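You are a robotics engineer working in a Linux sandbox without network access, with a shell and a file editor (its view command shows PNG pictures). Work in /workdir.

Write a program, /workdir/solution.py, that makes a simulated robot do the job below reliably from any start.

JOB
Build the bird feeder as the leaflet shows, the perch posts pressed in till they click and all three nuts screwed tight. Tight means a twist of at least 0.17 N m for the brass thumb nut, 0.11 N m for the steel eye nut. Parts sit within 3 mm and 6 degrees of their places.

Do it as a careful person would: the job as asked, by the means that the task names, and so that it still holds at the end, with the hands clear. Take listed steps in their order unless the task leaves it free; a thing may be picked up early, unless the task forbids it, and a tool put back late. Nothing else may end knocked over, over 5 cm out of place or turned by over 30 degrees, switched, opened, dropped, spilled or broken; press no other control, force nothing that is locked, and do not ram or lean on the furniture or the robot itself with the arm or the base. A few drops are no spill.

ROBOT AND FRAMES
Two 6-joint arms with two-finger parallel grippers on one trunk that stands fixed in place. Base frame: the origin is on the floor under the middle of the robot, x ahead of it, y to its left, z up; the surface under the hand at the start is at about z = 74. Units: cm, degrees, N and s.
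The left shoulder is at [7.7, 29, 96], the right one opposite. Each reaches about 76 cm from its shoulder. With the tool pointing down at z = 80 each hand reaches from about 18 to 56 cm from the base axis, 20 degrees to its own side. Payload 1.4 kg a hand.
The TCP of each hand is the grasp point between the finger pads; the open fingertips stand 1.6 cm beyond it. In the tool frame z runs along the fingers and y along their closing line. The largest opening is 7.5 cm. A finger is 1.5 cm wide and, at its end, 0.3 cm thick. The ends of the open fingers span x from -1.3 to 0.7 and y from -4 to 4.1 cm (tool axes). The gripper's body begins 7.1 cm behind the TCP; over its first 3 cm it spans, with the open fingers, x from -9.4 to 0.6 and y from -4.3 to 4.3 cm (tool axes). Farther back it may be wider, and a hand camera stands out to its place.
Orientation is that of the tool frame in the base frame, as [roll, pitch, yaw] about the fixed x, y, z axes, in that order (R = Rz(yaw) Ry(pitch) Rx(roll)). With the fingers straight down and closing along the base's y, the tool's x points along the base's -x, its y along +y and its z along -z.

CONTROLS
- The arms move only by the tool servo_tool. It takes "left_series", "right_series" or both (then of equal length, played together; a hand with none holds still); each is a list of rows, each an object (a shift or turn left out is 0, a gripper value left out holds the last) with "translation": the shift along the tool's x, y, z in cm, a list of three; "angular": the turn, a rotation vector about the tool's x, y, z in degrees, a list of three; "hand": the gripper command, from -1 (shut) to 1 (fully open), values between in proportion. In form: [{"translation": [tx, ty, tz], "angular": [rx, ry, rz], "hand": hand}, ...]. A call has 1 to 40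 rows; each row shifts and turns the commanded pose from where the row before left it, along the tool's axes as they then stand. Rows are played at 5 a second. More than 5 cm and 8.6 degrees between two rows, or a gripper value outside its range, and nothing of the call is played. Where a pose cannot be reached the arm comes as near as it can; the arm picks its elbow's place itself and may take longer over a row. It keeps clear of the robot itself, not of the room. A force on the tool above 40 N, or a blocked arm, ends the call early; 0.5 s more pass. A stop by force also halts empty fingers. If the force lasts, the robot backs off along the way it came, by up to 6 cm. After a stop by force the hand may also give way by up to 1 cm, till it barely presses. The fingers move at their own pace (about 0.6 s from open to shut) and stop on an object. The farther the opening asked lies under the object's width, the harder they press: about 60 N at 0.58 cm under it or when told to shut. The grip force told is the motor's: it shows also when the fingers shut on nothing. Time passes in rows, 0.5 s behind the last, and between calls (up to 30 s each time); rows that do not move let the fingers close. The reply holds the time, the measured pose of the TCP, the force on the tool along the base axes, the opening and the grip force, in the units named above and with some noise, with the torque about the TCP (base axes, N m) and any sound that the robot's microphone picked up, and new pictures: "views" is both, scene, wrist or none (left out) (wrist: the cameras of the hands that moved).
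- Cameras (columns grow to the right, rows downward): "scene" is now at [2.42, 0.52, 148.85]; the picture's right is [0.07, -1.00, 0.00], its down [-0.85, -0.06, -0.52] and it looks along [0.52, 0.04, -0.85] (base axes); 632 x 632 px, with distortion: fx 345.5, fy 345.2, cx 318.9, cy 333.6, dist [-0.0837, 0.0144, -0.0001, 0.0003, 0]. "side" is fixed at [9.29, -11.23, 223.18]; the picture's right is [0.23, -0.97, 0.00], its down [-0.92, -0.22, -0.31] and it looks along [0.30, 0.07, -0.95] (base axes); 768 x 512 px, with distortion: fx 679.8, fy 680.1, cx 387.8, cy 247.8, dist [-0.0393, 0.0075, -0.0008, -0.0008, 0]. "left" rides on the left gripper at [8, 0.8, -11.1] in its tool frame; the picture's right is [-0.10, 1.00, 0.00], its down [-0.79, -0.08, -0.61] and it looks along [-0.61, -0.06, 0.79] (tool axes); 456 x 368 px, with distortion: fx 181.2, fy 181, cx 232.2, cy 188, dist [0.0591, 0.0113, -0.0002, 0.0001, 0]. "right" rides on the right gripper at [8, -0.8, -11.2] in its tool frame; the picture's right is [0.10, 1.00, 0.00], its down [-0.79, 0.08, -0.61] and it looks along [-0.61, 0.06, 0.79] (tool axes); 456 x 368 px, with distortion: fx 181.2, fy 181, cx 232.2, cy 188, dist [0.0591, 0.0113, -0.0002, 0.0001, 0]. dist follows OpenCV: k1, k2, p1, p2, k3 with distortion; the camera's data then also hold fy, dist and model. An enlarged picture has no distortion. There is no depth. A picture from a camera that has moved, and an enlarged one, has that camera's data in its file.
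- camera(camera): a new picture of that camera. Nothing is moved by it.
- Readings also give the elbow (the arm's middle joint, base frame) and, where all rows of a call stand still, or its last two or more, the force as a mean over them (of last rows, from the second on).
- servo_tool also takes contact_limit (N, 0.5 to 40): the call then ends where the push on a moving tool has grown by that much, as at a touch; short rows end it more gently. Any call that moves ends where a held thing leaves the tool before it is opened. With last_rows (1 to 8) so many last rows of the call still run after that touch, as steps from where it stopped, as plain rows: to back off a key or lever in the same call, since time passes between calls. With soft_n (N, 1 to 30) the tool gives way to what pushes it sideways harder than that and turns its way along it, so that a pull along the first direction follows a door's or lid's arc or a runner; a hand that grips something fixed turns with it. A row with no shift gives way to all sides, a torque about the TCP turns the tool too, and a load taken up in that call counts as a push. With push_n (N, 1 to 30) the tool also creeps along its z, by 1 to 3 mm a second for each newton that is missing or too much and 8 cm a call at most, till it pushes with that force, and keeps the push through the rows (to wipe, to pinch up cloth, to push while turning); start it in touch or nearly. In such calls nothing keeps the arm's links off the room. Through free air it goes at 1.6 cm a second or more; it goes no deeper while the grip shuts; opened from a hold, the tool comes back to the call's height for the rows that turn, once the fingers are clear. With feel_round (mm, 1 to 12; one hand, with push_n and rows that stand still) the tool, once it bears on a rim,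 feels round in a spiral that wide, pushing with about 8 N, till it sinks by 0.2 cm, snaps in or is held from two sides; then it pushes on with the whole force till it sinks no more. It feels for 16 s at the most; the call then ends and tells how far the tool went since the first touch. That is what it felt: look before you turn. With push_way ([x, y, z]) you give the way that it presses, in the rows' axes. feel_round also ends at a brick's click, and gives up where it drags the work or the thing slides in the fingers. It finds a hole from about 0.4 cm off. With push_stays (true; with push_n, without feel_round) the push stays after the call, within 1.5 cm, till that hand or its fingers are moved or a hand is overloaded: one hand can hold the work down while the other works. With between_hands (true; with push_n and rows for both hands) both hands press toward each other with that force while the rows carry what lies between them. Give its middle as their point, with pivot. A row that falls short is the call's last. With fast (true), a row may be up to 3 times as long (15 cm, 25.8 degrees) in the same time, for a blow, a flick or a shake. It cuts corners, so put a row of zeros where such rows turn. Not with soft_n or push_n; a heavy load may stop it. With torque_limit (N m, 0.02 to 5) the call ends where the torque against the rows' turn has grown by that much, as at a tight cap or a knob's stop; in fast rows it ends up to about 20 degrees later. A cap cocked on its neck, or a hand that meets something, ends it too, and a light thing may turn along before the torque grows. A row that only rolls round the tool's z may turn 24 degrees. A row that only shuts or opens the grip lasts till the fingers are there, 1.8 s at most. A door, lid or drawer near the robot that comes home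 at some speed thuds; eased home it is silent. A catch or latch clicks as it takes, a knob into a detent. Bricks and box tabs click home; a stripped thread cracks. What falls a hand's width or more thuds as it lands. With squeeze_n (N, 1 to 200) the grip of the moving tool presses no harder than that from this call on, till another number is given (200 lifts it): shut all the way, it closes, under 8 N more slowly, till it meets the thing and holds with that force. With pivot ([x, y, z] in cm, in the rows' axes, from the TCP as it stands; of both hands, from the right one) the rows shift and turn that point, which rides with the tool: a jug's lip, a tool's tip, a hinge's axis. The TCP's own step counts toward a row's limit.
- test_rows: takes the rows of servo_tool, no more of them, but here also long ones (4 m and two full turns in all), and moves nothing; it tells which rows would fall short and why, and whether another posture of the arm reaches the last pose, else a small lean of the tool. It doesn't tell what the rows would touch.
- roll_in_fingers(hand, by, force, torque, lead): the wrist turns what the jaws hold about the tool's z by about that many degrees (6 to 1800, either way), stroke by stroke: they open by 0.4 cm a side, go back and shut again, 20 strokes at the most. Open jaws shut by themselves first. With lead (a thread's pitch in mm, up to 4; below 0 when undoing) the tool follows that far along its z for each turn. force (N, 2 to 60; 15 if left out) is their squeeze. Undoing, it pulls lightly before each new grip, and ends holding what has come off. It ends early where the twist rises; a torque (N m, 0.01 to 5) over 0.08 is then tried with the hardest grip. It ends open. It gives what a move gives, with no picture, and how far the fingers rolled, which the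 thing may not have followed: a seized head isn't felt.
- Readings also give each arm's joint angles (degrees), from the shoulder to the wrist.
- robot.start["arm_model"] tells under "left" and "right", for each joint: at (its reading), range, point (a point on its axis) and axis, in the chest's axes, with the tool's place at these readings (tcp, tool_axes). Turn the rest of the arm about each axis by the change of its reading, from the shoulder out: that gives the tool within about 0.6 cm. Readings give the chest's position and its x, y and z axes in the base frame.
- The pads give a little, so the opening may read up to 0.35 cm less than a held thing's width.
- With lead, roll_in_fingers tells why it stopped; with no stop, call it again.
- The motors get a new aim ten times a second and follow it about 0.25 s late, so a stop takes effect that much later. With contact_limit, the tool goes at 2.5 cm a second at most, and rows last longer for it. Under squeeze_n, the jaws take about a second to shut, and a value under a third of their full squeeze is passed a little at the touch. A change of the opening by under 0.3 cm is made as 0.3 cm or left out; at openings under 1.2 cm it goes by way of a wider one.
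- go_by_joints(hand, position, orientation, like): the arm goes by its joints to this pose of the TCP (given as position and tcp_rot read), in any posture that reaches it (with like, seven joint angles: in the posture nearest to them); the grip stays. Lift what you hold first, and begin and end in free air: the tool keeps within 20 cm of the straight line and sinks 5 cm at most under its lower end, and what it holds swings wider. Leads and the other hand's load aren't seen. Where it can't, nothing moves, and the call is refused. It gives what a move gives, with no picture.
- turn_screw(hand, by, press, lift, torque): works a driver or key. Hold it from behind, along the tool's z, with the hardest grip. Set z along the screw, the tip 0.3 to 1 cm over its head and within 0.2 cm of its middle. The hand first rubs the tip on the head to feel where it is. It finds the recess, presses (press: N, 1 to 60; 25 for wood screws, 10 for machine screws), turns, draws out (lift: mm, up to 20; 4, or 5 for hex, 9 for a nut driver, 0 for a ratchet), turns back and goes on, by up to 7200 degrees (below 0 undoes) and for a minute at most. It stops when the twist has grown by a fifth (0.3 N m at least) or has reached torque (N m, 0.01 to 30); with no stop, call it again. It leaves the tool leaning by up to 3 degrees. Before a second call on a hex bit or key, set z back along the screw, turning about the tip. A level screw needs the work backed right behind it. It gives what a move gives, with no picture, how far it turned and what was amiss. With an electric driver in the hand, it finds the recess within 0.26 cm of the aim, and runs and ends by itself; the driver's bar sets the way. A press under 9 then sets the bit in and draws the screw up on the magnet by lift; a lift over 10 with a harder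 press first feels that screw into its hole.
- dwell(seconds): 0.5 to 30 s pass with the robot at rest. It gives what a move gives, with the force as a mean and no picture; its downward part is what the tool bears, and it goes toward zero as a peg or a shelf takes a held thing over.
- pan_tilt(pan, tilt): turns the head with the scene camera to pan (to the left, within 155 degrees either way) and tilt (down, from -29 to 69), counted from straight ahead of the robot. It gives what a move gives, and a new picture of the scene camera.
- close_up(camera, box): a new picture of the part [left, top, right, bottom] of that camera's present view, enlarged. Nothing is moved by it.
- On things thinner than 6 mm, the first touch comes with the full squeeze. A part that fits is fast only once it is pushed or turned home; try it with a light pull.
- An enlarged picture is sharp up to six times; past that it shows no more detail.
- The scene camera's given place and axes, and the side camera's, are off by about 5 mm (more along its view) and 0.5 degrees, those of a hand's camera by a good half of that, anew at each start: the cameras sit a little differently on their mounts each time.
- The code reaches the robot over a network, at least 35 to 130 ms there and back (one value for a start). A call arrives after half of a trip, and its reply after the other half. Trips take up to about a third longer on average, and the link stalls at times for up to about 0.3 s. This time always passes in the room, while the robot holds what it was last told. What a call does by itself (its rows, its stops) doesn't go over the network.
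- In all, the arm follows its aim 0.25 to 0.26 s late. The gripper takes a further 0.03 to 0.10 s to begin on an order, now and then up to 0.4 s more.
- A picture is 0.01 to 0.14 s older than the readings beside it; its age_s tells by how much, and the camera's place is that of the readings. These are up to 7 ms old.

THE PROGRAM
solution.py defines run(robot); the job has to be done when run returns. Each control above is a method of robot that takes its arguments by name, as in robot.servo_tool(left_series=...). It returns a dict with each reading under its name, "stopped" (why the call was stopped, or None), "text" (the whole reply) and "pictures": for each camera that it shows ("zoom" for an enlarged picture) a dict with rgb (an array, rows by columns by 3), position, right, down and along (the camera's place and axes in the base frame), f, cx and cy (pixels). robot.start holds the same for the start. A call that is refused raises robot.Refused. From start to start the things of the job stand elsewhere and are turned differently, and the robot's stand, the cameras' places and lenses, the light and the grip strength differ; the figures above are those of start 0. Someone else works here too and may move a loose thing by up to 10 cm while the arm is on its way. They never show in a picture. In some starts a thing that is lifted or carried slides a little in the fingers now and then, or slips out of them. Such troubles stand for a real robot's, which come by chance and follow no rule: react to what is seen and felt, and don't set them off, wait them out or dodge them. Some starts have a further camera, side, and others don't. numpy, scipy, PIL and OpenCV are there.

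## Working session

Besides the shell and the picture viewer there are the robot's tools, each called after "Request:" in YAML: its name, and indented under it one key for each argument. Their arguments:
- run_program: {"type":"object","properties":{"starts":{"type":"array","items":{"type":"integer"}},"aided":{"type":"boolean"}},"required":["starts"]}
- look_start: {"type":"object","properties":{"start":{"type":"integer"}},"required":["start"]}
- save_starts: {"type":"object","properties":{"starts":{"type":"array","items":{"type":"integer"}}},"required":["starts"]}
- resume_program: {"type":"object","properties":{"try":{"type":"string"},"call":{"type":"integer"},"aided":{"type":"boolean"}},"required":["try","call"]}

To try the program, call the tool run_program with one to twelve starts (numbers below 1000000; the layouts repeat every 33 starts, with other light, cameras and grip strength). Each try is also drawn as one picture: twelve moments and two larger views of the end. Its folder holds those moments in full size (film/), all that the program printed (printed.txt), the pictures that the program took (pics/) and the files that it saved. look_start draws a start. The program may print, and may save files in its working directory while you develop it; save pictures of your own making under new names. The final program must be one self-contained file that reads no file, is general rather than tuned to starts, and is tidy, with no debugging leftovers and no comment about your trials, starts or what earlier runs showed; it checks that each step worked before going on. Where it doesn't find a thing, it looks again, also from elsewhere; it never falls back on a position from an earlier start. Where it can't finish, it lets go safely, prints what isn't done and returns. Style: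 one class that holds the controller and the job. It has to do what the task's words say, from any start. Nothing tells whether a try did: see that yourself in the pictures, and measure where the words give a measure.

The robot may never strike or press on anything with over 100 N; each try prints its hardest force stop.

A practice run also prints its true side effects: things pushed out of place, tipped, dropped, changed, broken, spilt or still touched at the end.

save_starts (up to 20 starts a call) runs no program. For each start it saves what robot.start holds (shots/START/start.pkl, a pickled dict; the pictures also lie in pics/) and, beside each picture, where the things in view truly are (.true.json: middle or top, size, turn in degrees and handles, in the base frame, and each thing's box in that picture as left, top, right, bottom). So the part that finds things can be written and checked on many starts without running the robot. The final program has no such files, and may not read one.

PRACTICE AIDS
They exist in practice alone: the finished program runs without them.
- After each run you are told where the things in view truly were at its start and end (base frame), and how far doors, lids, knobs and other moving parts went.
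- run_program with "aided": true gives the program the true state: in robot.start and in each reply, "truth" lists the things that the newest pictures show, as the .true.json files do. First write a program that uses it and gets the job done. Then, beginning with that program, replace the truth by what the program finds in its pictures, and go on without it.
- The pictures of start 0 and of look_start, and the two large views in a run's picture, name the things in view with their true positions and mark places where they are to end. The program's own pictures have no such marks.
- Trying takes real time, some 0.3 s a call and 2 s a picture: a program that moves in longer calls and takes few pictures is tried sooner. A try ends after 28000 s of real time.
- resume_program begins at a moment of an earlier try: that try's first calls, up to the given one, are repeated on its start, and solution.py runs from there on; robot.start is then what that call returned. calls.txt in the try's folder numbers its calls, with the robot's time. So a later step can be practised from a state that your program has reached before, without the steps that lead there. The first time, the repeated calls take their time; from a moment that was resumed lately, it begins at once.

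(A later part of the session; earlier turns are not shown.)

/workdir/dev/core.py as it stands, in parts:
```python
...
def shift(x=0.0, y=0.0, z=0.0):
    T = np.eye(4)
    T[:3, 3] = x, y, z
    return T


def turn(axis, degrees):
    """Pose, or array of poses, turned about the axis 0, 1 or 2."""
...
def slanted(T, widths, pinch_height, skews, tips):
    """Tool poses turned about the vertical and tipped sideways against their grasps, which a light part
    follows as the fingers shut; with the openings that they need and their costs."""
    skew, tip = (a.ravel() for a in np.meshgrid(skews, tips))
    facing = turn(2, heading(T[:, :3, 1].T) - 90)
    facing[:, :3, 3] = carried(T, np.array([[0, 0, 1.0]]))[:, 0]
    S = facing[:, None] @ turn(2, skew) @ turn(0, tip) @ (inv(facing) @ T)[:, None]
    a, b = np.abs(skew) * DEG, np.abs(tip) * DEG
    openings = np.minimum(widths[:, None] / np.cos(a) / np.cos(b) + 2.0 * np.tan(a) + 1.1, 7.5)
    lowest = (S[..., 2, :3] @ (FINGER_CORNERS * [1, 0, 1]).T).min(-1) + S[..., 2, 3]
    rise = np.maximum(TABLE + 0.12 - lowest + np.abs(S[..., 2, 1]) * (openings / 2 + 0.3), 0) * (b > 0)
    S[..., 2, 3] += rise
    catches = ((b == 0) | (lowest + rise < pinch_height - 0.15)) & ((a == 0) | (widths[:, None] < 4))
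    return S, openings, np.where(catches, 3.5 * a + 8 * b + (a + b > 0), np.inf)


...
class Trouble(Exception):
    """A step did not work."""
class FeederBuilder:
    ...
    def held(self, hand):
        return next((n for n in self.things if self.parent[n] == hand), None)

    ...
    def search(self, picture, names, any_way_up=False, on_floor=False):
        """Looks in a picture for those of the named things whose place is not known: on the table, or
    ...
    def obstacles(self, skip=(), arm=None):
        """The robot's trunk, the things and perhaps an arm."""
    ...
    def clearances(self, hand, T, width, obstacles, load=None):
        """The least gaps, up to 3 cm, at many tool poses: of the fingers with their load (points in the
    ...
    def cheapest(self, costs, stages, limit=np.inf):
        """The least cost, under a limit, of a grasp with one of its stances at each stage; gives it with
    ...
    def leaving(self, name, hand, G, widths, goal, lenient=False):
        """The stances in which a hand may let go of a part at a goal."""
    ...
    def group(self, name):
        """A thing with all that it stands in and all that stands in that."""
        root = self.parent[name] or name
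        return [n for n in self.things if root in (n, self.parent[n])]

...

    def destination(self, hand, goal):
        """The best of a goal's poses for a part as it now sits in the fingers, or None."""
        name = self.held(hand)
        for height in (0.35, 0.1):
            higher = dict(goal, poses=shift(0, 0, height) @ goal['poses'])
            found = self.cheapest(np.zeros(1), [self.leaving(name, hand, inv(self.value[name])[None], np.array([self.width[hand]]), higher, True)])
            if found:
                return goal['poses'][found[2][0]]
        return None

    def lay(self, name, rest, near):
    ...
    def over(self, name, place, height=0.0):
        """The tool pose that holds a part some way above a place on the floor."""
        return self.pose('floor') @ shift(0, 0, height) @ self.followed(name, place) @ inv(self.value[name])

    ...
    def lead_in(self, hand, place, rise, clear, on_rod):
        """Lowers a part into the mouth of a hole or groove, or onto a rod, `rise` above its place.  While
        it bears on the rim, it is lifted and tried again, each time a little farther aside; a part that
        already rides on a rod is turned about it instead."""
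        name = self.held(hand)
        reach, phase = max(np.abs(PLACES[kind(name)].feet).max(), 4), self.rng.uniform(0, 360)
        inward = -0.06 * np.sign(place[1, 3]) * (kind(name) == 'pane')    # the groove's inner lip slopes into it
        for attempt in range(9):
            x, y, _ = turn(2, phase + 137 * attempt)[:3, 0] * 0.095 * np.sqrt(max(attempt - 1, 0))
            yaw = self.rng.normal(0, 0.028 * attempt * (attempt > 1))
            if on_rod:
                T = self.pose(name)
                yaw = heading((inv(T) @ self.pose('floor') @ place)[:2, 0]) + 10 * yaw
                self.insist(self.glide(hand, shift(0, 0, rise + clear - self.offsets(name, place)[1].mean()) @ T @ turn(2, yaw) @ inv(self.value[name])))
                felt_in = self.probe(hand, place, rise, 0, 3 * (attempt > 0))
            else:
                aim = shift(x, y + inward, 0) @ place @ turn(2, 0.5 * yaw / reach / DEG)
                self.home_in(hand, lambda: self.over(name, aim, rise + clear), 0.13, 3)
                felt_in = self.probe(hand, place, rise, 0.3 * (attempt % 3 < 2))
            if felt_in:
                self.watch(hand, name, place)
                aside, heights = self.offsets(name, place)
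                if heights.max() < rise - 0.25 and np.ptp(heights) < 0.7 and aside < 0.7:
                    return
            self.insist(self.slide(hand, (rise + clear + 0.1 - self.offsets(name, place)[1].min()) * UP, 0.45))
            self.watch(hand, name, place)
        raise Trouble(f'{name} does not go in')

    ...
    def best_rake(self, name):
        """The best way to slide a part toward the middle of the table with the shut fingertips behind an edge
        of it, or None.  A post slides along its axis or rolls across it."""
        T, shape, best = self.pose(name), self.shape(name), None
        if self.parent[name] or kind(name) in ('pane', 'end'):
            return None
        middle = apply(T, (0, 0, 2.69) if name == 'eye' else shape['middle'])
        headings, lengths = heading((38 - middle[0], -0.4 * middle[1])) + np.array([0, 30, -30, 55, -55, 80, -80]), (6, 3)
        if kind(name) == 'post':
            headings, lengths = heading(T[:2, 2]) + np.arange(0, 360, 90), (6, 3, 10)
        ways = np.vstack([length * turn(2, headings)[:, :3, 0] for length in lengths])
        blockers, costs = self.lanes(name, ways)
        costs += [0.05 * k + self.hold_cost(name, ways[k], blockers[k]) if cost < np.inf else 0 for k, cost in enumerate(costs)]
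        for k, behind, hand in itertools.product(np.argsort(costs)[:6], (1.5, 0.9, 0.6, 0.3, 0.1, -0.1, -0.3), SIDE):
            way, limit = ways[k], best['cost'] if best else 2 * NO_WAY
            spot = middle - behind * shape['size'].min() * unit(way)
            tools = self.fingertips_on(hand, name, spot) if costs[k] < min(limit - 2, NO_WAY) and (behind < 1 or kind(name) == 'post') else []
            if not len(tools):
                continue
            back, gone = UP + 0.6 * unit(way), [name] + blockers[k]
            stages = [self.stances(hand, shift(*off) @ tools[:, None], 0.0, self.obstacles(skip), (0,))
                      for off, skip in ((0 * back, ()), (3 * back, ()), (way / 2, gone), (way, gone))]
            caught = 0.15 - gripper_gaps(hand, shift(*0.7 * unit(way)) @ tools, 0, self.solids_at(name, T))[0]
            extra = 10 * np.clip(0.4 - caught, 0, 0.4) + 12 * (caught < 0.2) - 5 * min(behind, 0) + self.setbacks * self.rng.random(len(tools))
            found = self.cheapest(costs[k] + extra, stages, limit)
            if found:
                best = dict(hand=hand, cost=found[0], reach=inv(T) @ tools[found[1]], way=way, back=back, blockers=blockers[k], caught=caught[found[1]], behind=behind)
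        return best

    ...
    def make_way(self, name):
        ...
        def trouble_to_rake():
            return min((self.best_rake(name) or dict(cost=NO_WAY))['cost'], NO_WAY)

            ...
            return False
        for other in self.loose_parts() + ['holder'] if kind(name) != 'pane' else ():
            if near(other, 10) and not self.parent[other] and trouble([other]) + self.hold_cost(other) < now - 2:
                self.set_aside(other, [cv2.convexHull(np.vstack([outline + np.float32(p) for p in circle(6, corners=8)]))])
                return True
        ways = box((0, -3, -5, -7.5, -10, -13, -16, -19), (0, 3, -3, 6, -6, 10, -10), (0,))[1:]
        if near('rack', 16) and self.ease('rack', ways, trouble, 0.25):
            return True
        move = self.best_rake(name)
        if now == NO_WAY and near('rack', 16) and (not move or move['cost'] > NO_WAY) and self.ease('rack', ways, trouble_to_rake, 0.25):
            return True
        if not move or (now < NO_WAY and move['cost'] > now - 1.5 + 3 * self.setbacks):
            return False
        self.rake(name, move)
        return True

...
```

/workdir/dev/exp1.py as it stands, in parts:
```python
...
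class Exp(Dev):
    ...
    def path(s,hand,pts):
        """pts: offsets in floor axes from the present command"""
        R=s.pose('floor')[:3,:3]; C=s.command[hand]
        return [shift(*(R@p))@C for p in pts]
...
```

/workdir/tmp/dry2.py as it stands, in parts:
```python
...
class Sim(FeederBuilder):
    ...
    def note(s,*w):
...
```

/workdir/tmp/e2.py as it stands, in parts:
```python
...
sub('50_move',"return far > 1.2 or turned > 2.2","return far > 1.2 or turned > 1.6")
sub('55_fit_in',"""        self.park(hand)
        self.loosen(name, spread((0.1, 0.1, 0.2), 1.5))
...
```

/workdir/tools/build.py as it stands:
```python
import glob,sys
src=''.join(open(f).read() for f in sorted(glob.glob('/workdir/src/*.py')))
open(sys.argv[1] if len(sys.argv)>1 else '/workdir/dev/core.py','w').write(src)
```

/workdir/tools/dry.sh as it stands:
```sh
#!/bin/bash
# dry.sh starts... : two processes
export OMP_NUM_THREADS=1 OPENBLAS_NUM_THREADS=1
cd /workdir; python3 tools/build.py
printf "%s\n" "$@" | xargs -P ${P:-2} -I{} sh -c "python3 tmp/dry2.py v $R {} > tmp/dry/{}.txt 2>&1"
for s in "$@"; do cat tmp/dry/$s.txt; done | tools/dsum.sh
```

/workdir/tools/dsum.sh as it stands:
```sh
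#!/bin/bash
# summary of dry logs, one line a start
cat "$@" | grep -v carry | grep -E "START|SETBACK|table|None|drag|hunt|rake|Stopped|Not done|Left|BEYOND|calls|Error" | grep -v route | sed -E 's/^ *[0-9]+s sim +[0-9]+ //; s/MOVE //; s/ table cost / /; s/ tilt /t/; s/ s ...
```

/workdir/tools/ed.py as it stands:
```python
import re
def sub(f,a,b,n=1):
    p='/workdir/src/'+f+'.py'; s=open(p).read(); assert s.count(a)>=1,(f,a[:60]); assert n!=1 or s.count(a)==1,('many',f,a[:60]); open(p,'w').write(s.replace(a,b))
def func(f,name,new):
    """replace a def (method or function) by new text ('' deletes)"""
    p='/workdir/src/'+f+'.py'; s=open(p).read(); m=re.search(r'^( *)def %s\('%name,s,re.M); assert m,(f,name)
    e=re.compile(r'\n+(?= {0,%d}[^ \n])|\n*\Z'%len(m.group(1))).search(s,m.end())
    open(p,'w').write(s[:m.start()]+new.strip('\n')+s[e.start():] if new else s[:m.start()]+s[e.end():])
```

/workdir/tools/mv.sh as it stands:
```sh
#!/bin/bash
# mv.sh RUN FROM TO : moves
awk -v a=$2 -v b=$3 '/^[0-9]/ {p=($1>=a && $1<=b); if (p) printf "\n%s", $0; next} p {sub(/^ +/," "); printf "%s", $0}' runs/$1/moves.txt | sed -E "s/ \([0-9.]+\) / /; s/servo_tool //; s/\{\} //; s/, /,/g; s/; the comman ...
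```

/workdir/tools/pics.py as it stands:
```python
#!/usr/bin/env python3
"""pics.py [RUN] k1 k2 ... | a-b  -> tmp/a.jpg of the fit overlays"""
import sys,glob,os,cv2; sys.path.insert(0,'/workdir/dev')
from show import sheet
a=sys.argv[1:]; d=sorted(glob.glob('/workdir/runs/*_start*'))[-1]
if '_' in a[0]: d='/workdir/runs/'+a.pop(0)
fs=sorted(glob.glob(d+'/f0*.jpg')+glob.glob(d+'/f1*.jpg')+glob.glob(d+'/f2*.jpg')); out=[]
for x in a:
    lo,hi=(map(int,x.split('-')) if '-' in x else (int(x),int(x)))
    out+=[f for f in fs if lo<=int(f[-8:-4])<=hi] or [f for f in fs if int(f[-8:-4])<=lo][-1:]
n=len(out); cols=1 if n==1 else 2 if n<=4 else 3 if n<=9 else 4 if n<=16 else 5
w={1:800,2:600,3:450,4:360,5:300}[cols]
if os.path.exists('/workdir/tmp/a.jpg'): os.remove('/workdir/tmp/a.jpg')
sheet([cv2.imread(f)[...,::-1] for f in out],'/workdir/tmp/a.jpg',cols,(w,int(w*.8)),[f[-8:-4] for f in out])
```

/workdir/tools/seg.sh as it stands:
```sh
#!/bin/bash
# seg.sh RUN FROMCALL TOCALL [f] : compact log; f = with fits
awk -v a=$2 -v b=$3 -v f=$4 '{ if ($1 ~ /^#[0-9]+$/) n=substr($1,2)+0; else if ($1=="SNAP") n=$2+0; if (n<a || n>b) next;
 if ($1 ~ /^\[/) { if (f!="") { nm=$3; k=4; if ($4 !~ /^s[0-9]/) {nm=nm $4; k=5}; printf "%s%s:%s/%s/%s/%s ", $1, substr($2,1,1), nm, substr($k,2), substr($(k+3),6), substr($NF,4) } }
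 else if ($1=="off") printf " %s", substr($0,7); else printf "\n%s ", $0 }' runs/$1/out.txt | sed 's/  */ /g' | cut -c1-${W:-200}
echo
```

View /workdir/tmp/a.jpg

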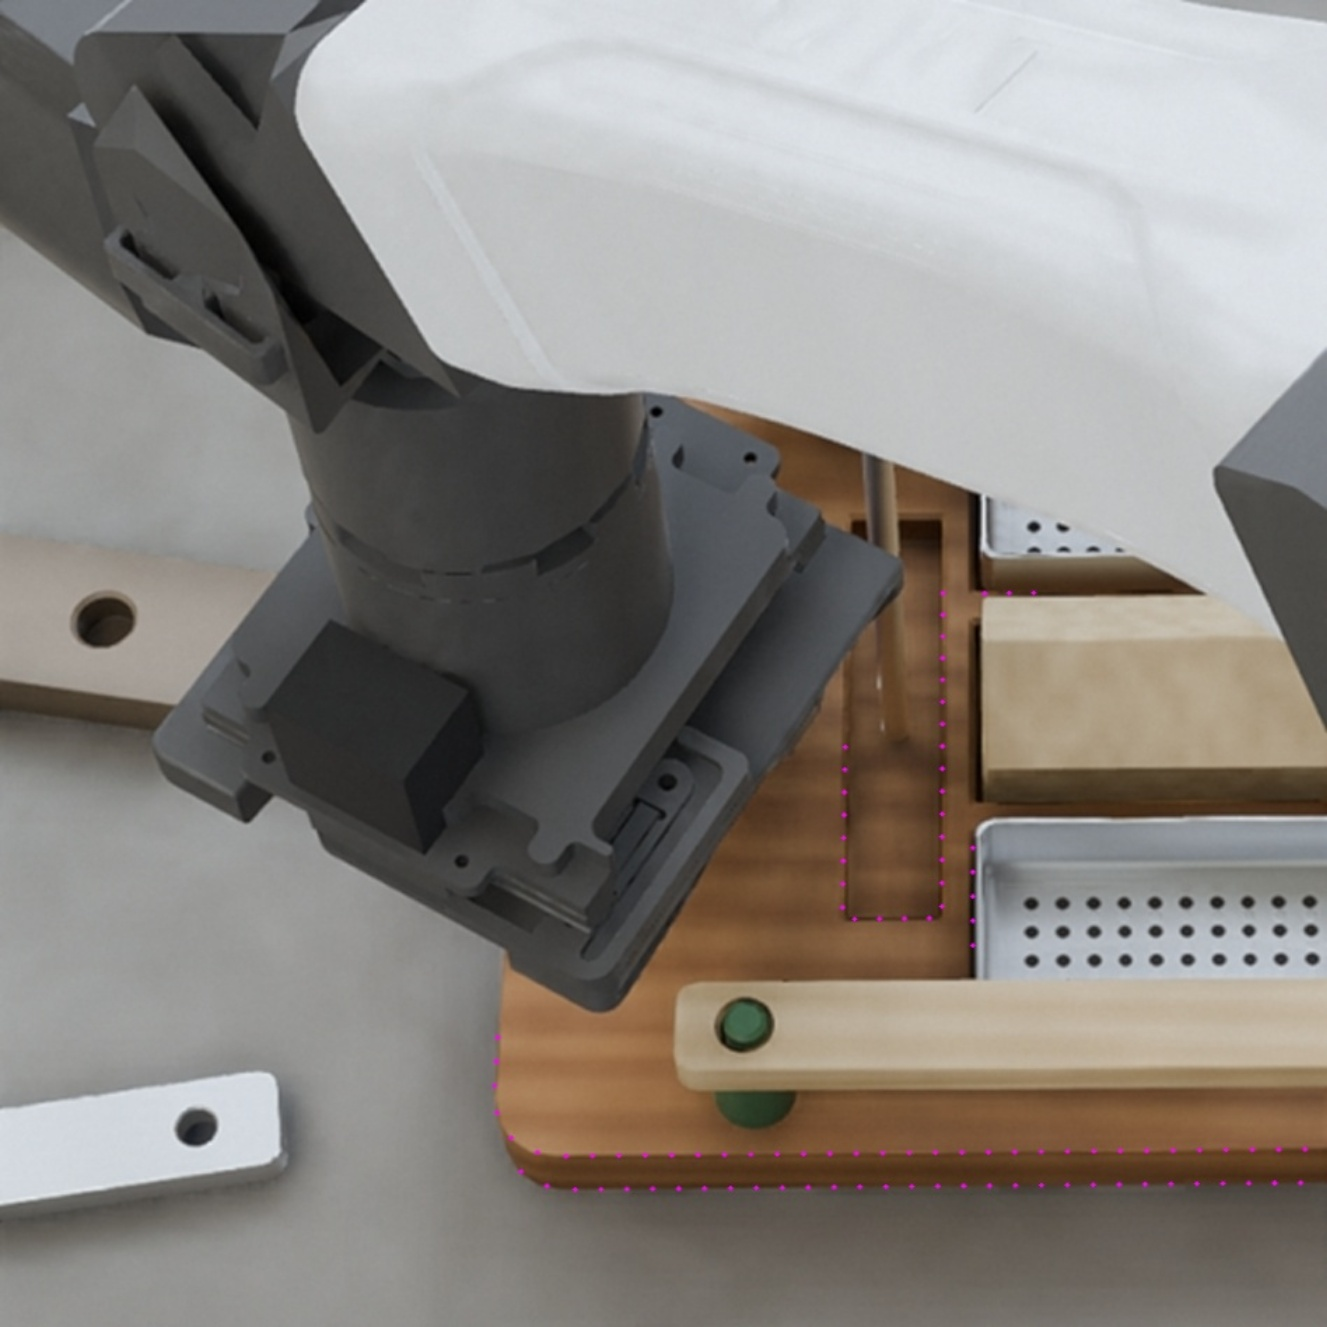

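```bash
cd /workdir && python3 - <<'EOF'
import glob,re,collections
st=collections.defaultdict(list)
for f in sorted(glob.glob('runs/04[1-4]_start*/out.txt')):
    cur=None;n=0
    for l in open(f):
        m=re.search(r' carry (\w+)',l)
        if m: cur=m.group(1)
        if ' probed ' in l: n+=1
        if (' left at ' in l or 'SETBACK' in l) and n: st[cur].append(n if 'left at' in l else -n); n=0
for k,v in st.items(): print(k,sorted(collections.Counter(v).items()))
EOF
W=330 tools/seg.sh 044_start60 128 143; W=300 tools/seg.sh 044_start60 286 303;  W=300 tools/seg.sh 044_start60 370 388; W=300 tools/seg.sh 044_start38 1257 1269; cat tmp/dry_a.txt
```

```text
wedge [(1, 14), (2, 1), (3, 1), (4, 1), (5, 1)]
pan [(-9, 1), (1, 32), (2, 2), (5, 2)]
post [(-9, 1), (1, 57), (2, 7), (3, 4), (4, 1), (5, 1), (7, 1)]
rail [(1, 33), (2, 1)]
cup [(-9, 1), (1, 33), (2, 1)]
end [(-10, 1), (-4, 1), (2, 23), (3, 9), (4, 1)]
pane [(-9, 4), (-5, 1), (-2, 1), (-1, 8), (1, 26), (2, 5)]
roof [(1, 11)]
bar [(1, 11)]

#132 139s left at [True] True 
SNAP 132 ('install', ('pan',)) t=139 wall 276 cpu 22 {'servo_tool': 113, 'pan_tilt': 3, 'close_up': 122} 
#141 151s before closing [-0.09 0.12 0.06 -0. -0. 0. ] [0.2, 0.3, 0.2] 
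#142 153s closed 0.65 1.59 
#142 153s SETBACK the fingers missed post 2 [('centre_floor', 2774), ('ease', 2765), ('drag', 2710), ('clear_lane', 2705), ('set_aside', 2746), ('carry_out', 2348), ('pick', 2233), ('close_on', 2227)] 
SNAP 142 setback t=153 wall 297 cpu 26 {'servo_tool': 126, 'pan_tilt': 3, 'close_up': 127} 
missing [] 


#286 336s press [33.04 18.87 77.82] [0.2, 2.9, 16.3] 1 
SNAP 289 ('fasten', ('post 2',)) t=340 wall 597 cpu 45 {'servo_tool': 324, 'pan_tilt': 3, 'close_up': 206} 
#289 340s MOVE post 3 right table cost 8.4 w1.6 tilt 40 slant 46 to [25. 0. 74.] grasp at [0. 0.99 2.9 ] 
#298 360s before closing [ 0.09 -0.11 0. -0. 0. -0. ] [0.2, 1.1, 1.6] 
#299 362s closed 1.44 1.59 
#302 363s SETBACK post 3 sits badly in the fingers [('install', 2961), ('carry_out', 2348), ('pick', 2242)] 
SNAP 302 setback t=363 wall 631 cpu 52 {'servo_tool': 342, 'pan_tilt': 3, 'close_up': 214} 
#303 365s carry post 3 zmax 89 
missing [] 


#370 449s before closing [-0.09 -0.06 0.12 -0. -0. -0. ] [0.4, 0.6, 1.0] 
#371 450s closed 1.44 1.59 
#372 451s press [49.38 -0.78 78.23] [-3.4, 2.4, 4.1] 0 
#373 452s press [49.37 -0.76 78.18] [-0.2, -1.6, 8.9] 0 
#374 453s press [49.39 -0.72 78.08] [-3.3, -0.7, 11.6] 0 
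#375 454s press [49.36 -0.7 77.97] [-6.0, 0.7, 14.2] 0 
#376 455s press [49.36 -0.67 77.82] [-7.4, 0.9, 16.7] 1 
SNAP 379 ('fasten', ('post 3',)) t=459 wall 827 cpu 64 {'servo_tool': 461, 'pan_tilt': 3, 'close_up': 274} 
#379 459s MOVE post 1 right table cost 8.1 w4.0 tilt 40 slant 0 to [ 37.75 -18.01 74.8 ] grasp at [0.61 1.12 2.03] 
#387 488s SETBACK post 1 is not where it was [('install', 2961), ('carry_out', 2348), ('pick', 2233), ('close_on', 2208), ('make_sure', 2188)] 
SNAP 387 setback t=488 wall 876 cpu 76 {'servo_tool': 490, 'pan_tilt': 3, 'close_up': 278} 
missing ['post 1'] 
missing ['post 1'] 
hunted; missing ['post 1'] 
hunted; missing ['post 1'] 


SNAP 1257 ('fasten', ('thumb 1',)) t=1586 wall 2872 cpu 313 {'servo_tool': 1748, 'pan_tilt': 2, 'close_up': 699, 'go_by_joints': 1} 
#1257 1586s MOVE eye right table cost 18.6 w3.2 tilt 45 slant 24 to [ 46.83 -20.06 75.19] grasp at [0.18 1.17 3.17] 
#1267 1604s before closing [-0.06 -0.09 -0.03 0. 0. 0. ] [-2.5, 0.3, 1.8] 
#1268 1606s closed 0.59 3.22 
#1268 1606s SETBACK the fingers missed eye [('install', 2961), ('carry_out', 2348), ('pick', 2233), ('close_on', 2227)] 
SNAP 1268 setback t=1606 wall 2895 cpu 321 {'servo_tool': 1756, 'pan_tilt': 2, 'close_up': 703, 'go_by_joints': 5} 
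missing [] 


START 12 [66. 10.]:  self.drag;  File "/workdir/dev/core.py", line 2747, in drag; AttributeError: 'Sim' object has no attribute 'gap';
START 5 [47. 6.]: AttributeError: 'Sim' object has no attribute 'gap';
START 6 [53. 3.]:  self.drag;  File "/workdir/dev/core.py", line 2747, in drag; AttributeError: 'Sim' object has no attribute 'gap';
START 1 [38. 1.]: None; rake wedge left 5.67724703575081 [ 5.81 -1.51 0. ] 40.0;  self.rake;  File "/workdir/dev/core.py", line 2875, in rake; AttributeError: 'Sim' object has no attribute 'gap';
```

```bash
cd /workdir && grep -n "width" tmp/dry2.py | head -5; grep "SETBACK" runs/04[1-4]_start*/out.txt | sed 's/\[.*//; s/runs.//; s/.out.txt:/ /' | grep -i pane | cut -c1-120
```

```text
15:            r.update({h+'_position':s.T[h][:3,3].tolist(),h+'_tcp_rot':Rotation.from_matrix(s.T[h][:3,:3]).as_euler('xyz',degrees=True),h+'_width':s.w[h],h+'_force':[0,0,0],h+'_ft_torque':[0,0,0],h+'_finger_force':0,h+'_joint angles':[0]*7})
60:    def close_on(s,m): s.ew=m['width']-0.05; FeederBuilder.close_on(s,m)
041_start53 #962 1100s SETBACK pane 1 jams 
041_start53 #1037 1164s SETBACK pane 1 jams 
041_start53 #1072 1202s SETBACK pane 1 jams 
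041_start53 #1114 1247s SETBACK pane 1 jams 
041_start53 #1151 1290s SETBACK pane 1 jams 
041_start56 #686 791s SETBACK pane 1 does not sit in its place 
041_start57 #720 795s SETBACK pane 1 jams 
041_start57 #760 838s SETBACK pane 1 jams 
041_start57 #798 878s SETBACK pane 1 jams 
041_start57 #838 919s SETBACK pane 1 jams 
041_start57 #893 971s SETBACK pane 1 jams 
044_start33 #896 1035s SETBACK pane 2 does not sit in its place 
044_start33 #924 1061s SETBACK pane 2 holds fast 
044_start34 #944 1209s SETBACK pane 1 does not sit in its place 
044_start34 #955 1209s SETBACK pane 1 cannot be brought to its place 
044_start34 #966 1209s SETBACK pane 1 cannot be brought to its place 
044_start34 #977 1209s SETBACK pane 1 cannot be brought to its place 
044_start34 #988 1209s SETBACK pane 1 cannot be brought to its place 
044_start39 #954 1222s SETBACK pane 1 does not sit in its place 
044_start39 #1085 1330s SETBACK pane 1 does not go in 
044_start39 #1210 1455s SETBACK pane 1 does not go in 
044_start39 #1324 1576s SETBACK pane 1 does not go in 
044_start39 #1436 1695s SETBACK pane 1 does not go in 
```

```bash
cd /workdir && sed -n 20,75p tmp/dry2.py | cut -c1-260
```

```text
        for h in SIDE:
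            R=a.get(h+'_series',[]); s.t+=0.2*len(R)+0.6*bool(R)
            for r in R:
                k=3 if a.get('fast') else 1
                if np.linalg.norm(r['translation'])>5*k or np.linalg.norm(r['angular'])>8.6*k or not np.isfinite(r['translation']+r['angular']).all(): raise s.Refused('row %s in %s'%(r,caller[-6:]))
                if 'torque_limit' in a and 'tighten' in caller:
                    s.turned+=abs(r['angular'][2])
                    if s.turned>2000: st='the torque grew'; break
                s.T[h]=s.T[h]@step(np.r_[r['translation'],np.array(r['angular'])*DEG])
                if joint_room(joint_angles(h,s.T[h]))<-6: print('   BEYOND',caller[-6:],joint_angles(h,s.T[h]))
                if 'hand' in r: s.w[h]=3.75*(r['hand']+1) if r['hand']>-1 else s.b.ew
        if 'press_post' in caller and 'close_on' not in caller: text='heard: snap'
        if 'start_nut' in caller: s.turned=0
        return s.rep(st,text)
class Sim(FeederBuilder):
    def out(s,*w): print('  %4.0fs sim %4.0f'%(time.time()-s.t0,s.robot.t),*w,flush=True)
    def note(s,*w):
        if w[0]=='setback': s.out('SETBACK',w[1],[(f.name) for f in traceback.extract_tb(w[1].__traceback__)[1:]] if isinstance(w[1],Trouble) else traceback.format_exc())
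        if w[0]=='snap' or (w[0]=='setback' and not s.setbacks): pickle.dump({k:v for k,v in s.__dict__.items() if k not in('robot','begin','learn_hands')},open('/workdir/tmp/dry/%s%d.pkl'%('last' if w[0]=='snap' else 'bad',s.st),'wb'))
        if w[0]=='setback':
            if s.setbacks>=2: raise KeyboardInterrupt
        if w[0]=='move' and V: s.out(str(say(w[1])).split(' to ')[0])
        if w[0] in('drag','relay','rake'): s.out(*w[:3 if w[0]=='relay' else 9])
        if w[0]=='route' and w[1] and (V or not w[2]):
            if not w[2]: s.out('carry',w[1],'RRT')
            else: P=s.tools_at(s.carrier(w[1]),np.array(w[2]))[:,:3,3]; s.out('   carry',w[1],'n',len(P),'z %.0f %.0f %.0f'%(P[0,2],P[:,2].max(),P[-1,2]),'xmin %.0f'%P[:,0].min())
    def inspect(s,c,n,*a,**k): s.pics+=1; return True
    def sight(s,*a): s.pics+=1; return True
    def look_around(s,h): s.pics+=1
    def take_stock(s):
        for h in SIDE: s.park(h)
    def hunt(s,names):
        n=names[0]; t=time.time(); P,bl=s.table_points(); v=s.viewpoints(P); s.out('hunt',n,len(P),bl.sum(),len(v),max(x[2][bl].sum() for x in v),'%.1fs'%(time.time()-t)); s.things.append(n); s.seated(n,s.free_places(n)[0],spread(.1,1)); s.fast.add(n); raise S
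    def install(s,sort):
        try: FeederBuilder.install(s,sort)
        except StopIteration: pass
    def route(s,h,a,g,w,o,l,m):
        t=time.time(); r=FeederBuilder.route(s,h,a,g,w,o,l,m); t=time.time()-t
        if t>1.5: s.out('route %.1fs'%t,m,r is not None,h,np.round(a),np.round(g),s.held(h),[f.name for f in traceback.extract_stack()][-6:-2])
        return r
    def close_on(s,m): s.ew=m['width']-0.05; FeederBuilder.close_on(s,m)
def ldry(n):
    b=FeederBuilder.__new__(FeederBuilder); b.__dict__.update(pickle.load(open('/workdir/tmp/dry/%s.pkl'%n,'rb'))); return b
V=args[0]=='v'
R=args[V]=='r'
for st in map(int,args[V+R:]):
    b=load(st)
    if R: b=ldry('last%d'%st); b.__class__=Sim; b.t0=time.time(); b.robot=KR(b); b.robot.T=dict(b.reading); b.call('go_by_joints'); b.command=dict(b.reading); b.begin=b.learn_hands=lambda:None; print('START',st,'resumed'); b.build(); continue
    b; b.__class__=Sim; b.t0=time.time(); b.seat={n:b.value[n] for n in b.things if kind(n)=='rod'}; b.robot=KR(b); b.pics=0; b.st=st
    b.call('go_by_joints'); b.command=dict(b.reading)
    print('START',st,np.round(b.pose('floor')[:2,3]))
    b.begin=lambda:None; b.learn_hands=lambda:None
    with contextlib.suppress(KeyboardInterrupt): b.build()
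    b.out('calls',b.robot.n,'pics',b.pics)
```

```bash
cd /workdir && W=700 tools/seg.sh 044_start60 132 143 f | cut -c1-420; W=700 tools/seg.sh 044_start60 298 302 f| cut -c1-300;  W=700 tools/seg.sh 044_start60 379 387 f| cut -c1-400; tools/mv.sh 044_start60 380 387 | cut -c1-170
```

```text
#132 139s left at [True] True 
SNAP 132 ('install', ('pan',)) t=139 wall 276 cpu 22 {'servo_tool': 113, 'pan_tilt': 3, 'close_up': 122} [74]s:floor/0.86/0.01/0 [75]l:ALL/0.72/0.08/1 [76]l:floor/0.88/0.08/1 [77]l:post2/0.71/0.11/3 [78]l:post2/0.74/0.07/1 [79]l:post2/0.72/0.05/1 
#141 151s before closing [-0.09 0.12 0.06 -0. -0. 0. ] [0.2, 0.3, 0.2] 
#142 153s closed 0.65 1.59 
#142 153s SETBACK the fingers missed post 2 [('centre_floor', 2774), ('ease', 2765), ('drag', 2710), ('clear_lane', 2705), ('set_aside', 2746), ('carry_out', 2348), ('pick', 2233), ('close_on', 2227)] 
SNAP 142 setback t=153 wall 297 cpu 26 {'servo_tool': 126, 'pan_tilt': 3, 'close_up': 127} [80]s:floor/0.87/0.01/0 [81]s:roof/0.82/0.04/0 [82]s:end1/0.69/0.04/0 [83]s:rack/0.70/0.06/1 [84]s:end2/0.79/0.01/0 [85]s:pane1/0.86/0.02/0 [86]s:pane2/0.88/0.03/0 [87]s:rail1/0.85/0.03/0 [88]s:rail2/0.83/0.03/0 [89]s:holder/0.83/0.02/0 [90]s:wedge/0.82/0.07/4 [91]s:cup1/0.78/0.09/1 [92]s:cup2/0.80/0.06/1 [93]s:post1/0.75/0.03/
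missing [] [103]s:floor/0.87/0.01/0 


#298 360s before closing [ 0.09 -0.11 0. -0. 0. -0. ] [0.2, 1.1, 1.6] 
#299 362s closed 1.44 1.59 [179]r:post3/0.30/0.60/1 [180]s:post3/0.00/0.41/0 
#302 363s SETBACK post 3 sits badly in the fingers [('install', 2961), ('carry_out', 2348), ('pick', 2242)] 
SNAP 302 setback t=363 wall 631 cpu 52 {'servo_tool': 342, 'pan_tilt': 3, 'close_up': 214} 


SNAP 379 ('fasten', ('post 3',)) t=459 wall 827 cpu 64 {'servo_tool': 461, 'pan_tilt': 3, 'close_up': 274} 
#379 459s MOVE post 1 right table cost 8.1 w4.0 tilt 40 slant 0 to [ 37.75 -18.01 74.8 ] grasp at [0.61 1.12 2.03] [254]r:ALL/0.75/0.67/5 [255]r:post1/0.74/0.11/1 [256]r:post1/0.01/0.02/0 [257]s:post1/0.00/0.00/0 
#387 488s SETBACK post 1 is not where it was [('install', 2961), ('carry_out', 2348), ('pick', 2233), ('close_on', 2208), ('make_sure', 2188)] 
SNAP 387 setback t=488 wall 876 cpu 76 {'servo_tool': 490, 'pan_tilt': 3, 'close_up': 278} [258]s:floor/0.85/0.01/0 [259]s:roof/0.83/0.03/0 [260]s:end1/0.69/0.01/0 [261]s:rack/0.68/0.05/1 [262]s:end2/0.79/0.02/0 [263]s:pane1/0.85/0.01/0 [264]s:pane2/0.88/0.02/0 [265]s:rail1/0.84/0.01/0 [266]s:rail2/0.84/0.01/0 [267]s:holder/0.84/0.01/0 [268]s:wedge/0.85/0.02/1 [269]s:cup1/0.77/0.07/1 [270]s:cup2/0
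missing ['post 1'] [280]s:floor/0.85/0.01/0 [281]s:roof/0.83/0.03/0 [282]s:end1/0.69/0.00/0 [283]s:rack/0.71/0.02/0 [284]s:end2/0.79/0.01/0 [285]s:pane1/0.85/0.01/0 [286]s:pane2/0.88/0.01/0 [287]s:rail1/0.84/0.01/0 [288]s:rail2/0.85/0.01/0 [289]s:holder/0.84/0.01/0 [290]s:wedge/0.85/0.02/1 [291]s:cup1/0.78/0.07/1 [292]s:cup2/0.82/0.04/0 [293]s:post2/0.73/0.02/0 [294]s:post3/0.79/0.01/0 [295]s:post
missing ['post 1'] [302]l:ALL/0.76/0.04/1 [303]l:floor/0.87/0.01/0 
hunted; missing ['post 1'] 
hunted; missing ['post 1'] [304]r:ALL/0.60/0.45/3 [305]r:floor/0.00/0.00/0 


380 478.8 rows[40] l p[-5.45,50.17,89.29] F[0.0,1.4,1.2] M[0.01,0.01,0.0] w2.95 f0.1
381 479.6 rows[1] l p[-5.55,49.98,89.06] F[0.0,-0.4,-0.2] M[0.0,-0.01,0.01] w2.95 f0.0 lag l 0.19 0.24
382 486.9 rows[30] r p[67.31,-30.23,83.08] F[-3.1,0.7,-0.2] M[-0.01,0.01,-0.02] w5.15 f0.1 lag r 0.38 0.44
385 488.3 rows[2] r p[67.44,-30.08,78.82] F[-4.5,0.0,0.0] M[0.01,0.01,0.01] w5.15 f0.0 lag r 0.39 0.29
```

```bash
cd /workdir && sed -i "s/^    b=load(st)$/    b=load(st); b.gap=dict(b.width); b.mirages=[]; t_=b.table[:,0]; b.table=cv2.convexHull(np.vstack([t_,np.float32([[t_[:,0].max()-6,t_[:,1].min()],[t_[:,0].max()-6,t_[:,1].max()]])]))/" tmp/dry2.py; (W=700 tools/dry.sh 12 5 6 1 > tmp/dry_a.txt 2>&1 &) ; W=3000 tools/seg.sh 044_start60 142 160 f | grep -o "\[[0-9]*\][slr]:post2[^ ]*" | head -3;  W=300 tools/seg.sh 044_start60 387 440 | grep -i "confirm\|MOVE" | head; python3 tools/pics.py 044_start60 77 78 79 179 180 254 255 256 257
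```

```text
[94]s:post2/0.70/2.40/30
#416 532s confirm post 1 [0.75 0.4 0.71 0.36] needs 0.37 colour 0.88 part 1.00 
#417 532s MOVE post 1 right table cost 9.3 w1.6 tilt 25 slant 31 to [25. 2.02 74.8 ] grasp at [0. 1.14 2.06] 
#440 574s MOVE post 1 left table cost 3.5 w1.6 tilt 40 slant 0 to [25. 8. 74.] grasp at [0. 0.83 2.78] 
```

View /workdir/tmp/a.jpg

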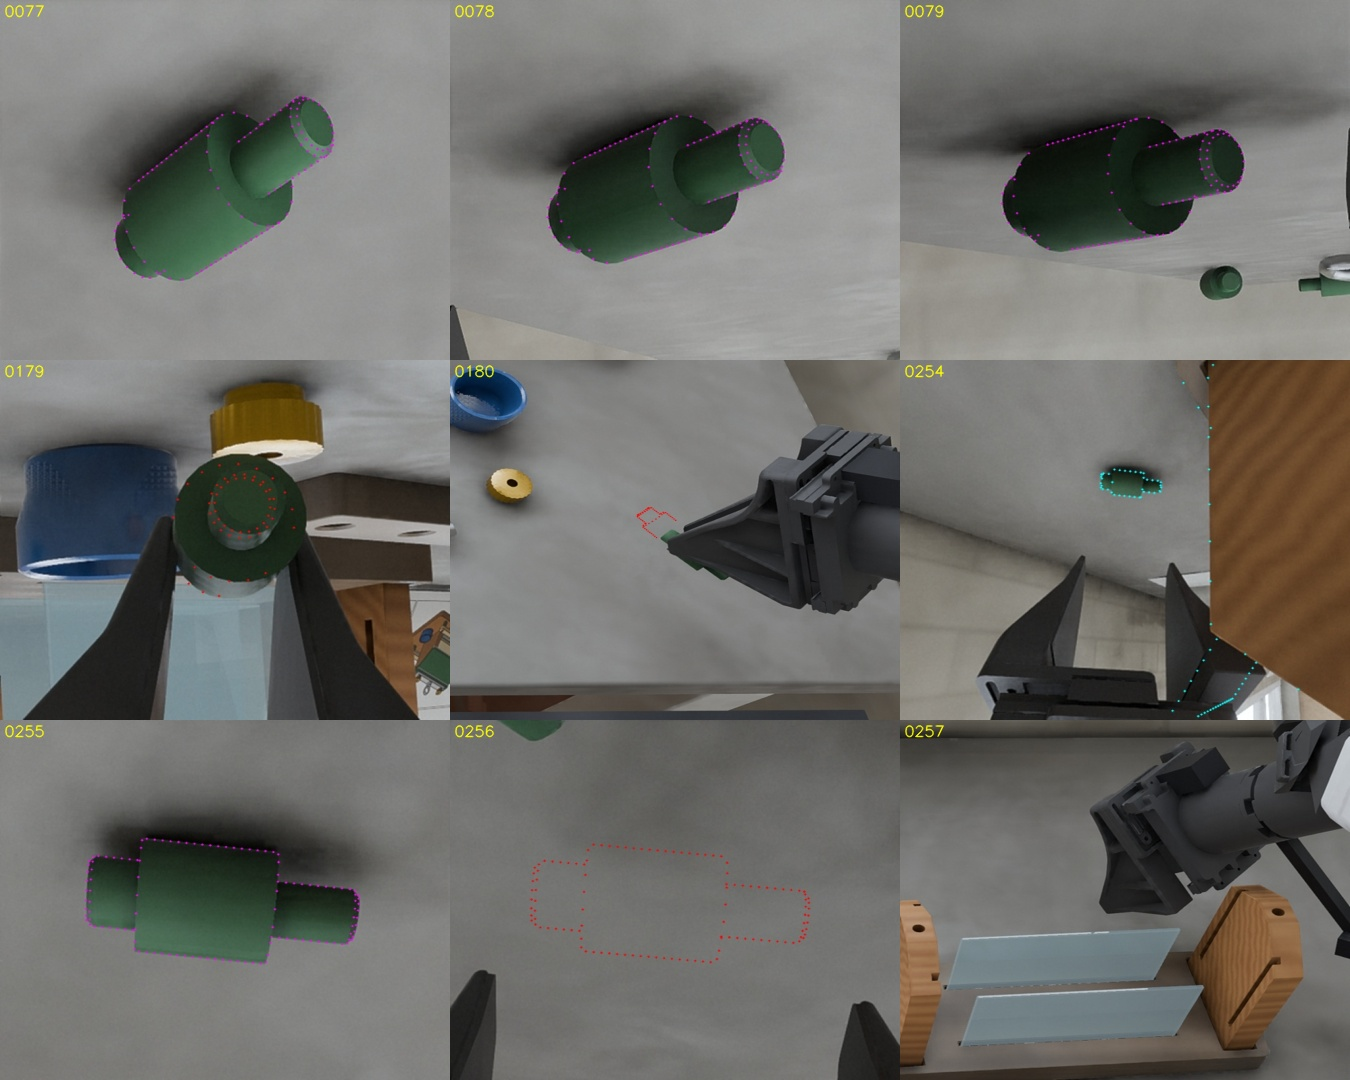

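```bash
cd /workdir && cat > tmp/e6.py <<'EOF'
import sys; sys.path.insert(0,'tools')
from ed import *
func('50_move','destination','''    def destination(self, hand, goal):
        """The best of a goal's poses for a part as it now sits in the fingers, or None."""
        name = self.held(hand)
        for height, lenient in ((0.35, False), (0.35, True), (0.1, True)):
            higher = dict(goal, poses=shift(0, 0, height) @ goal['poses'])
            found = self.cheapest(np.zeros(1), [self.leaving(name, hand, inv(self.value[name])[None], np.array([self.width[hand]]), higher, lenient)])
            if found:
                return goal['poses'][found[2][0]]
        return None
''')
sub('55_fit_in',"""                aim = shift(x, y + inward, 0) @ place @ turn(2, 0.5 * yaw / reach / DEG)
""","""                aim = shift(x, y + inward, 0) @ place @ turn(2, 0.5 * yaw / reach / DEG)
                if self.clearances(hand, self.over(name, aim, rise)[None], self.width[hand], self.obstacles([name]))[1][0] < 0.1:
                    raise Trouble(f'{name} has turned in the fingers')
""")
EOF
python3 tmp/e6.py; sleep 200; cat tmp/dry_a.txt
```

```text
(no output)
```

```bash
cd /workdir && sleep 45; cat tmp/dry_a.txt; tail -3 tmp/dry/12.txt tmp/dry/5.txt tmp/dry/6.txt | cut -c1-200
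```

```text
tail: option used in invalid context -- 3
```

```bash
cd /workdir && for s in 12 5 6 1; do echo == $s; tail -n 6 tmp/dry/$s.txt | cut -c1-200; done; ps aux | grep dry2 | head
```

```text
== 12
   240s sim 1260    carry eye n 20 z 80 92 92 xmin 34
   241s sim 1281    carry eye n 14 z 93 97 97 xmin 35
   242s sim 1433 drag rack [12.74  3.75  0.  ] ('rack', 'right', np.float64(4.63959095625648))
   243s sim 1461    carry holder n 9 z 80 80 80 xmin 43
The bird feeder is built.
   243s sim 1478 calls 772 pics 649
== 5
   278s sim 1032 MOVE thumb 2 left fit cost 1.9 w2.5 tilt 0 slant 0
   278s sim 1040    carry thumb 2 n 13 z 80 97 97 xmin 34
   281s sim 1169 MOVE eye right table cost 18.8 w3.2 tilt 50 slant 24
   281s sim 1181    carry eye n 18 z 80 80 80 xmin 40
   282s sim 1191 MOVE eye right RELAY cost 2.7 w2.0 slant 0 grasp [-0.   -0.98  0.17  0.    0.81  0.51]
   283s sim 1199 relay 6.0 3.22
== 6
    24s sim  135    carry pan 1 n 17 z 83 83 83 xmin 36
    30s sim  168    carry post 4 n 22 z 80 83 83 xmin 38
    30s sim  178 drag floor [-13.  -3.   0.] ('floor', 'left', np.float64(4.140926502758132))
    34s sim  205 MOVE post 4 right fit cost 0.4 w1.6 tilt 0 slant 0
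    35s sim  220    carry post 4 n 18 z 81 83 82 xmin 37
    39s sim  248 MOVE post 1 right table cost 3.5 w1.6 tilt 0 slant 0
== 1
    self.insist(self.play({hand: self.joint_way(hand, passing, 2.6 if name else 4.7)}, opening))
                ~~~~~~~~~^^^^^^^^^^^^^^^^^^^^^^^^^^^^^^^^^^^^^^^^^^^^^^^^^^^^^^^^^^^^^^^^^^^^^^
  File "/workdir/dev/core.py", line 1307, in play
    self.gap[h] = opening or self.gap[h]
    ^^^^^^^^
AttributeError: 'Sim' object has no attribute 'gap'
agent    17855  0.0  0.0   3660  2420 ?        S    08:59   0:00 xargs -P 2 -I{} sh -c python3 tmp/dry2.py v  {} > tmp/dry/{}.txt 2>&1
agent    17857  0.0  0.1   5260  4204 ?        S    08:59   0:00 sh -c python3 tmp/dry2.py v  5 > tmp/dry/5.txt 2>&1
agent    17900  0.0  0.1   5260  4156 ?        S    09:03   0:00 sh -c python3 tmp/dry2.py v  6 > tmp/dry/6.txt 2>&1
agent    17930  0.0  0.0   4320  2648 ?        S    09:04   0:00 grep dry2
```

```bash
cd /workdir && grep -v " carry " tmp/dry/5.txt | cut -c1-150 | awk '{t=$1+0; if (t-p>8 || /drag|rake|SETB|eye/) print; p=t}'; echo; grep -v " carry " tmp/dry/12.txt | cut -c1-150 | awk '{t=$1+0; if (t-p>8 || /drag|rake|SETB|hunt/) print; p=t}'
```

```text
    19s sim  109 drag floor [-7. -3.  0.] ('pan 1', 'right', np.float64(4.395611272321751))
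   252s sim  571 drag rack [  0. -10.   0.] ('end 1', 'right', np.float64(0.48492092673983145))
   257s sim  593 rake eye right 10.116963091479562 [-5.94  0.88  0.  ] 54.999999999999986
   270s sim  739 drag rack [-5.  3.  0.] ('pane 2', 'right', np.float64(0.4715930702232206))
   281s sim 1169 MOVE eye right table cost 18.8 w3.2 tilt 50 slant 24
   282s sim 1191 MOVE eye right RELAY cost 2.7 w2.0 slant 0 grasp [-0.   -0.98  0.17  0.    0.81  0.51]
   285s sim 1374 drag rack [5.   7.01 0.  ] ('rack', 'right', np.float64(2.4865852370857926))
   286s sim 1415 calls 688 pics 589

     6s sim  101 drag floor [-13.   0.   0.] ('floor', 'left', np.float64(4.478537944029684))
    28s sim  273 drag floor [-10.  -3.   0.] ('floor', 'left', np.float64(4.1963673899096605))
   184s sim  417 drag rack [0. 6. 0.] ('end 2', 'right', np.float64(1.111375610402463))
   191s sim  430 rake post 4 right 15.068489268252813 [-1.86 -5.7   0.  ] 57.499999999999986
   227s sim  807 drag rack [-13. -10.   0.] ('rack', 'right', np.float64(5.010133101190526))
   242s sim 1433 drag rack [12.74  3.75  0.  ] ('rack', 'right', np.float64(4.63959095625648))
   243s sim 1478 calls 772 pics 649
```

```bash
cd /workdir && cat > tmp/e7.py <<'EOF'
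import sys; sys.path.insert(0,'tools')
from ed import *
sub('27_grips',"3.5 * a + 8 * b + (a + b > 0)","3.5 * a + 8 * b + 12 * b ** 2 + (a + b > 0)")
sub('60_room',"            return min((self.best_rake(name) or dict(cost=NO_WAY))['cost'], NO_WAY)","""            cost = (self.best_rake(name) or dict(cost=NO_WAY))['cost']
            return 0.5 * max(cost - 12, 0) if cost < NO_WAY else NO_WAY""")
sub('60_room',", caught=caught[found[1]], behind=behind)",")")
EOF
python3 tmp/e7.py; sleep 100; cat tmp/dry_a.txt | cut -c1-900
```

```text
START 12 [66. 10.]: drag floor [-13. 0. 0.] ; pan 2 right 2.4 w4.0t15s0; pan 1 left 5.2 w4.0t30s0; drag floor [-10. -3. 0.] ; None; drag rack [0. 6. 0.] ; None; rake post 4 right 15.068489268252813 [-1.86 -5.7 0. ] 57.499999999999986; post 4 right 12.9 w0.8t35s21; cup 1 right 2.0 w4.8t50s0; end 1 right 3.2 w1.8t50s0; None; drag rack [-13. -10. 0.] ; thumb 2 right 2.4 w2.5t0s0; drag rack [12.74 3.75 0. ] ; calls 772 pics 649;
START 5 [47. 6.]: pan 2 right 2.8 w4.0t0s0; drag floor [-7. -3. 0.] ; post 1 right 3.5 w1.6t0s0; post 3 right 4.1 w1.6t15s0; post 2 right 7.4 w1.6t45s0; post 4 right 5.2 w1.6t40s15; drag rack [ 0. -10. 0.] ; rake eye right 10.116963091479562 [-5.94 0.88 0. ] 54.999999999999986; end 1 right 1.6 w1.8t20s0; None; drag rack [-5. 3. 0.] ; thumb 2 left 4.0 w2.5t40s0; eye right 18.8 w3.2t50s24; drag rack [5. 7.01 0. ] ; calls 688 pics 589;
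START 6 [53. 3.]: drag floor [0. 4. 0.] ; pan 1 left 4.1 w4.0t0s0; drag floor [-13. -3. 0.] ; post 1 right 3.5 w1.6t0s0; post 2 right 4.5 w1.6t20s0; cup 1 right 4.2 w4.8t0s0; end 2 right 2.4 w1.8t35s0; None; drag rack [-10. -6. 0.] ; roof left 5.1 w2.4t55s0; thumb 2 right 3.7 w2.5t40s0; eye left 18.7 w3.2t50s24; drag rack [10.04 5.99 0. ] ; calls 681 pics 593;
START 1 [38. 1.]: None; rake wedge left 5.67724703575081 [ 5.81 -1.51 0. ] 40.0; post 4 right 3.3 w1.6t15s0; post 3 right 3.8 w1.6t0s0; post 1 right 3.9 w1.6t5s0; post 2 left 9.1 w1.6t40s46; calls 543 pics 495;
```

```bash
cd /workdir && W=700 timeout 400 tools/dry.sh 6 5
```

```text
START 6 [53. 3.]: drag floor [0. 4. 0.] ; pan 1 left 4.1 w4.0t0s0; drag floor [-13. -3. 0.] ; post 1 right 3.5 w1.6t0s0; post 2 right 4.5 w1.6t20s0; cup 1 right 4.2 w4.8t0s0; end 2 right 2.4 w1.8t35s0; None; drag rack [-10. -6. 0.] ; roof left 5.1 w2.4t55s0; thumb 2 right 3.7 w2.5t40s0; eye left 20.8 w3.2t50s24; drag rack [10.04 5.99 0. ] ; calls 679 pics 593;
START 5 [47. 6.]: pan 2 right 2.8 w4.0t0s0; drag floor [-7. -3. 0.] ; post 1 right 3.5 w1.6t0s0; post 3 right 4.1 w1.6t15s0; post 2 right 7.4 w1.6t45s0; post 4 right 5.2 w1.6t40s15; drag rack [ 0. -6. 0.] ; rake eye right 12.619853317947292 [-5.94 0.88 0. ] 60.000000000000014; end 1 right 1.6 w1.8t20s0; None; drag rack [-5. 0. 0.] ; thumb 2 left 4.0 w2.5t40s0; eye right 21.0 w3.2t50s24; drag rack [5. 6. 0.] ; calls 687 pics 591;
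```

```bash
cd /workdir && cat > tmp/e8.py <<'EOF'
import sys; sys.path.insert(0,'tools')
from ed import *
sub('60_room',"move['cost'] > now - 1.5 + 3 * self.setbacks","move['cost'] > 1.3 * now - 3 + 3 * self.setbacks")
sub('60_room',"""        move = self.best_rake(name)
        if now == NO_WAY and""","""        move = self.best_rake(name)
        self.note('way', name, round(now, 1), move and (round(move['cost'], 1), move['way']))
        if now == NO_WAY and""")
EOF
python3 tmp/e8.py; sed -i "s/if w\[0\] in('drag','relay','rake')/if w[0] in('drag','relay','rake','way')/" tmp/dry2.py; W=700 timeout 400 tools/dry.sh 6 5 >/dev/null; grep -h " way \|rake\|MOVE eye" tmp/dry/6.txt tmp/dry/5.txt | cut -c1-150
```

```text
    79s sim 1188 MOVE eye left table cost 20.8 w3.2 tilt 50 slant 24
    81s sim 1221 MOVE eye left RELAY cost 3.0 w2.0 slant 0 grasp [-0.   -0.98  0.17  0.    0.81  0.51]
    58s sim  571 way eye 20 None
    75s sim  591 way eye 20 (np.float64(12.6), array([-5.94,  0.88,  0.  ]))
    75s sim  591 rake eye right 12.619853317947292 [-5.94  0.88  0.  ] 60.000000000000014
    98s sim  612 way eye 7.4 (np.float64(8.5), array([-4.64,  3.8 ,  0.  ]))
   121s sim 1171 MOVE eye right table cost 21.0 w3.2 tilt 50 slant 24
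   129s sim 1171 way eye 6.5 (np.float64(7.8), array([-5.61, -2.12,  0.  ]))
   131s sim 1195 MOVE eye right RELAY cost 3.2 w2.0 slant 0 grasp [-0.   -0.91 -0.42  0.    0.81  0.71]
```

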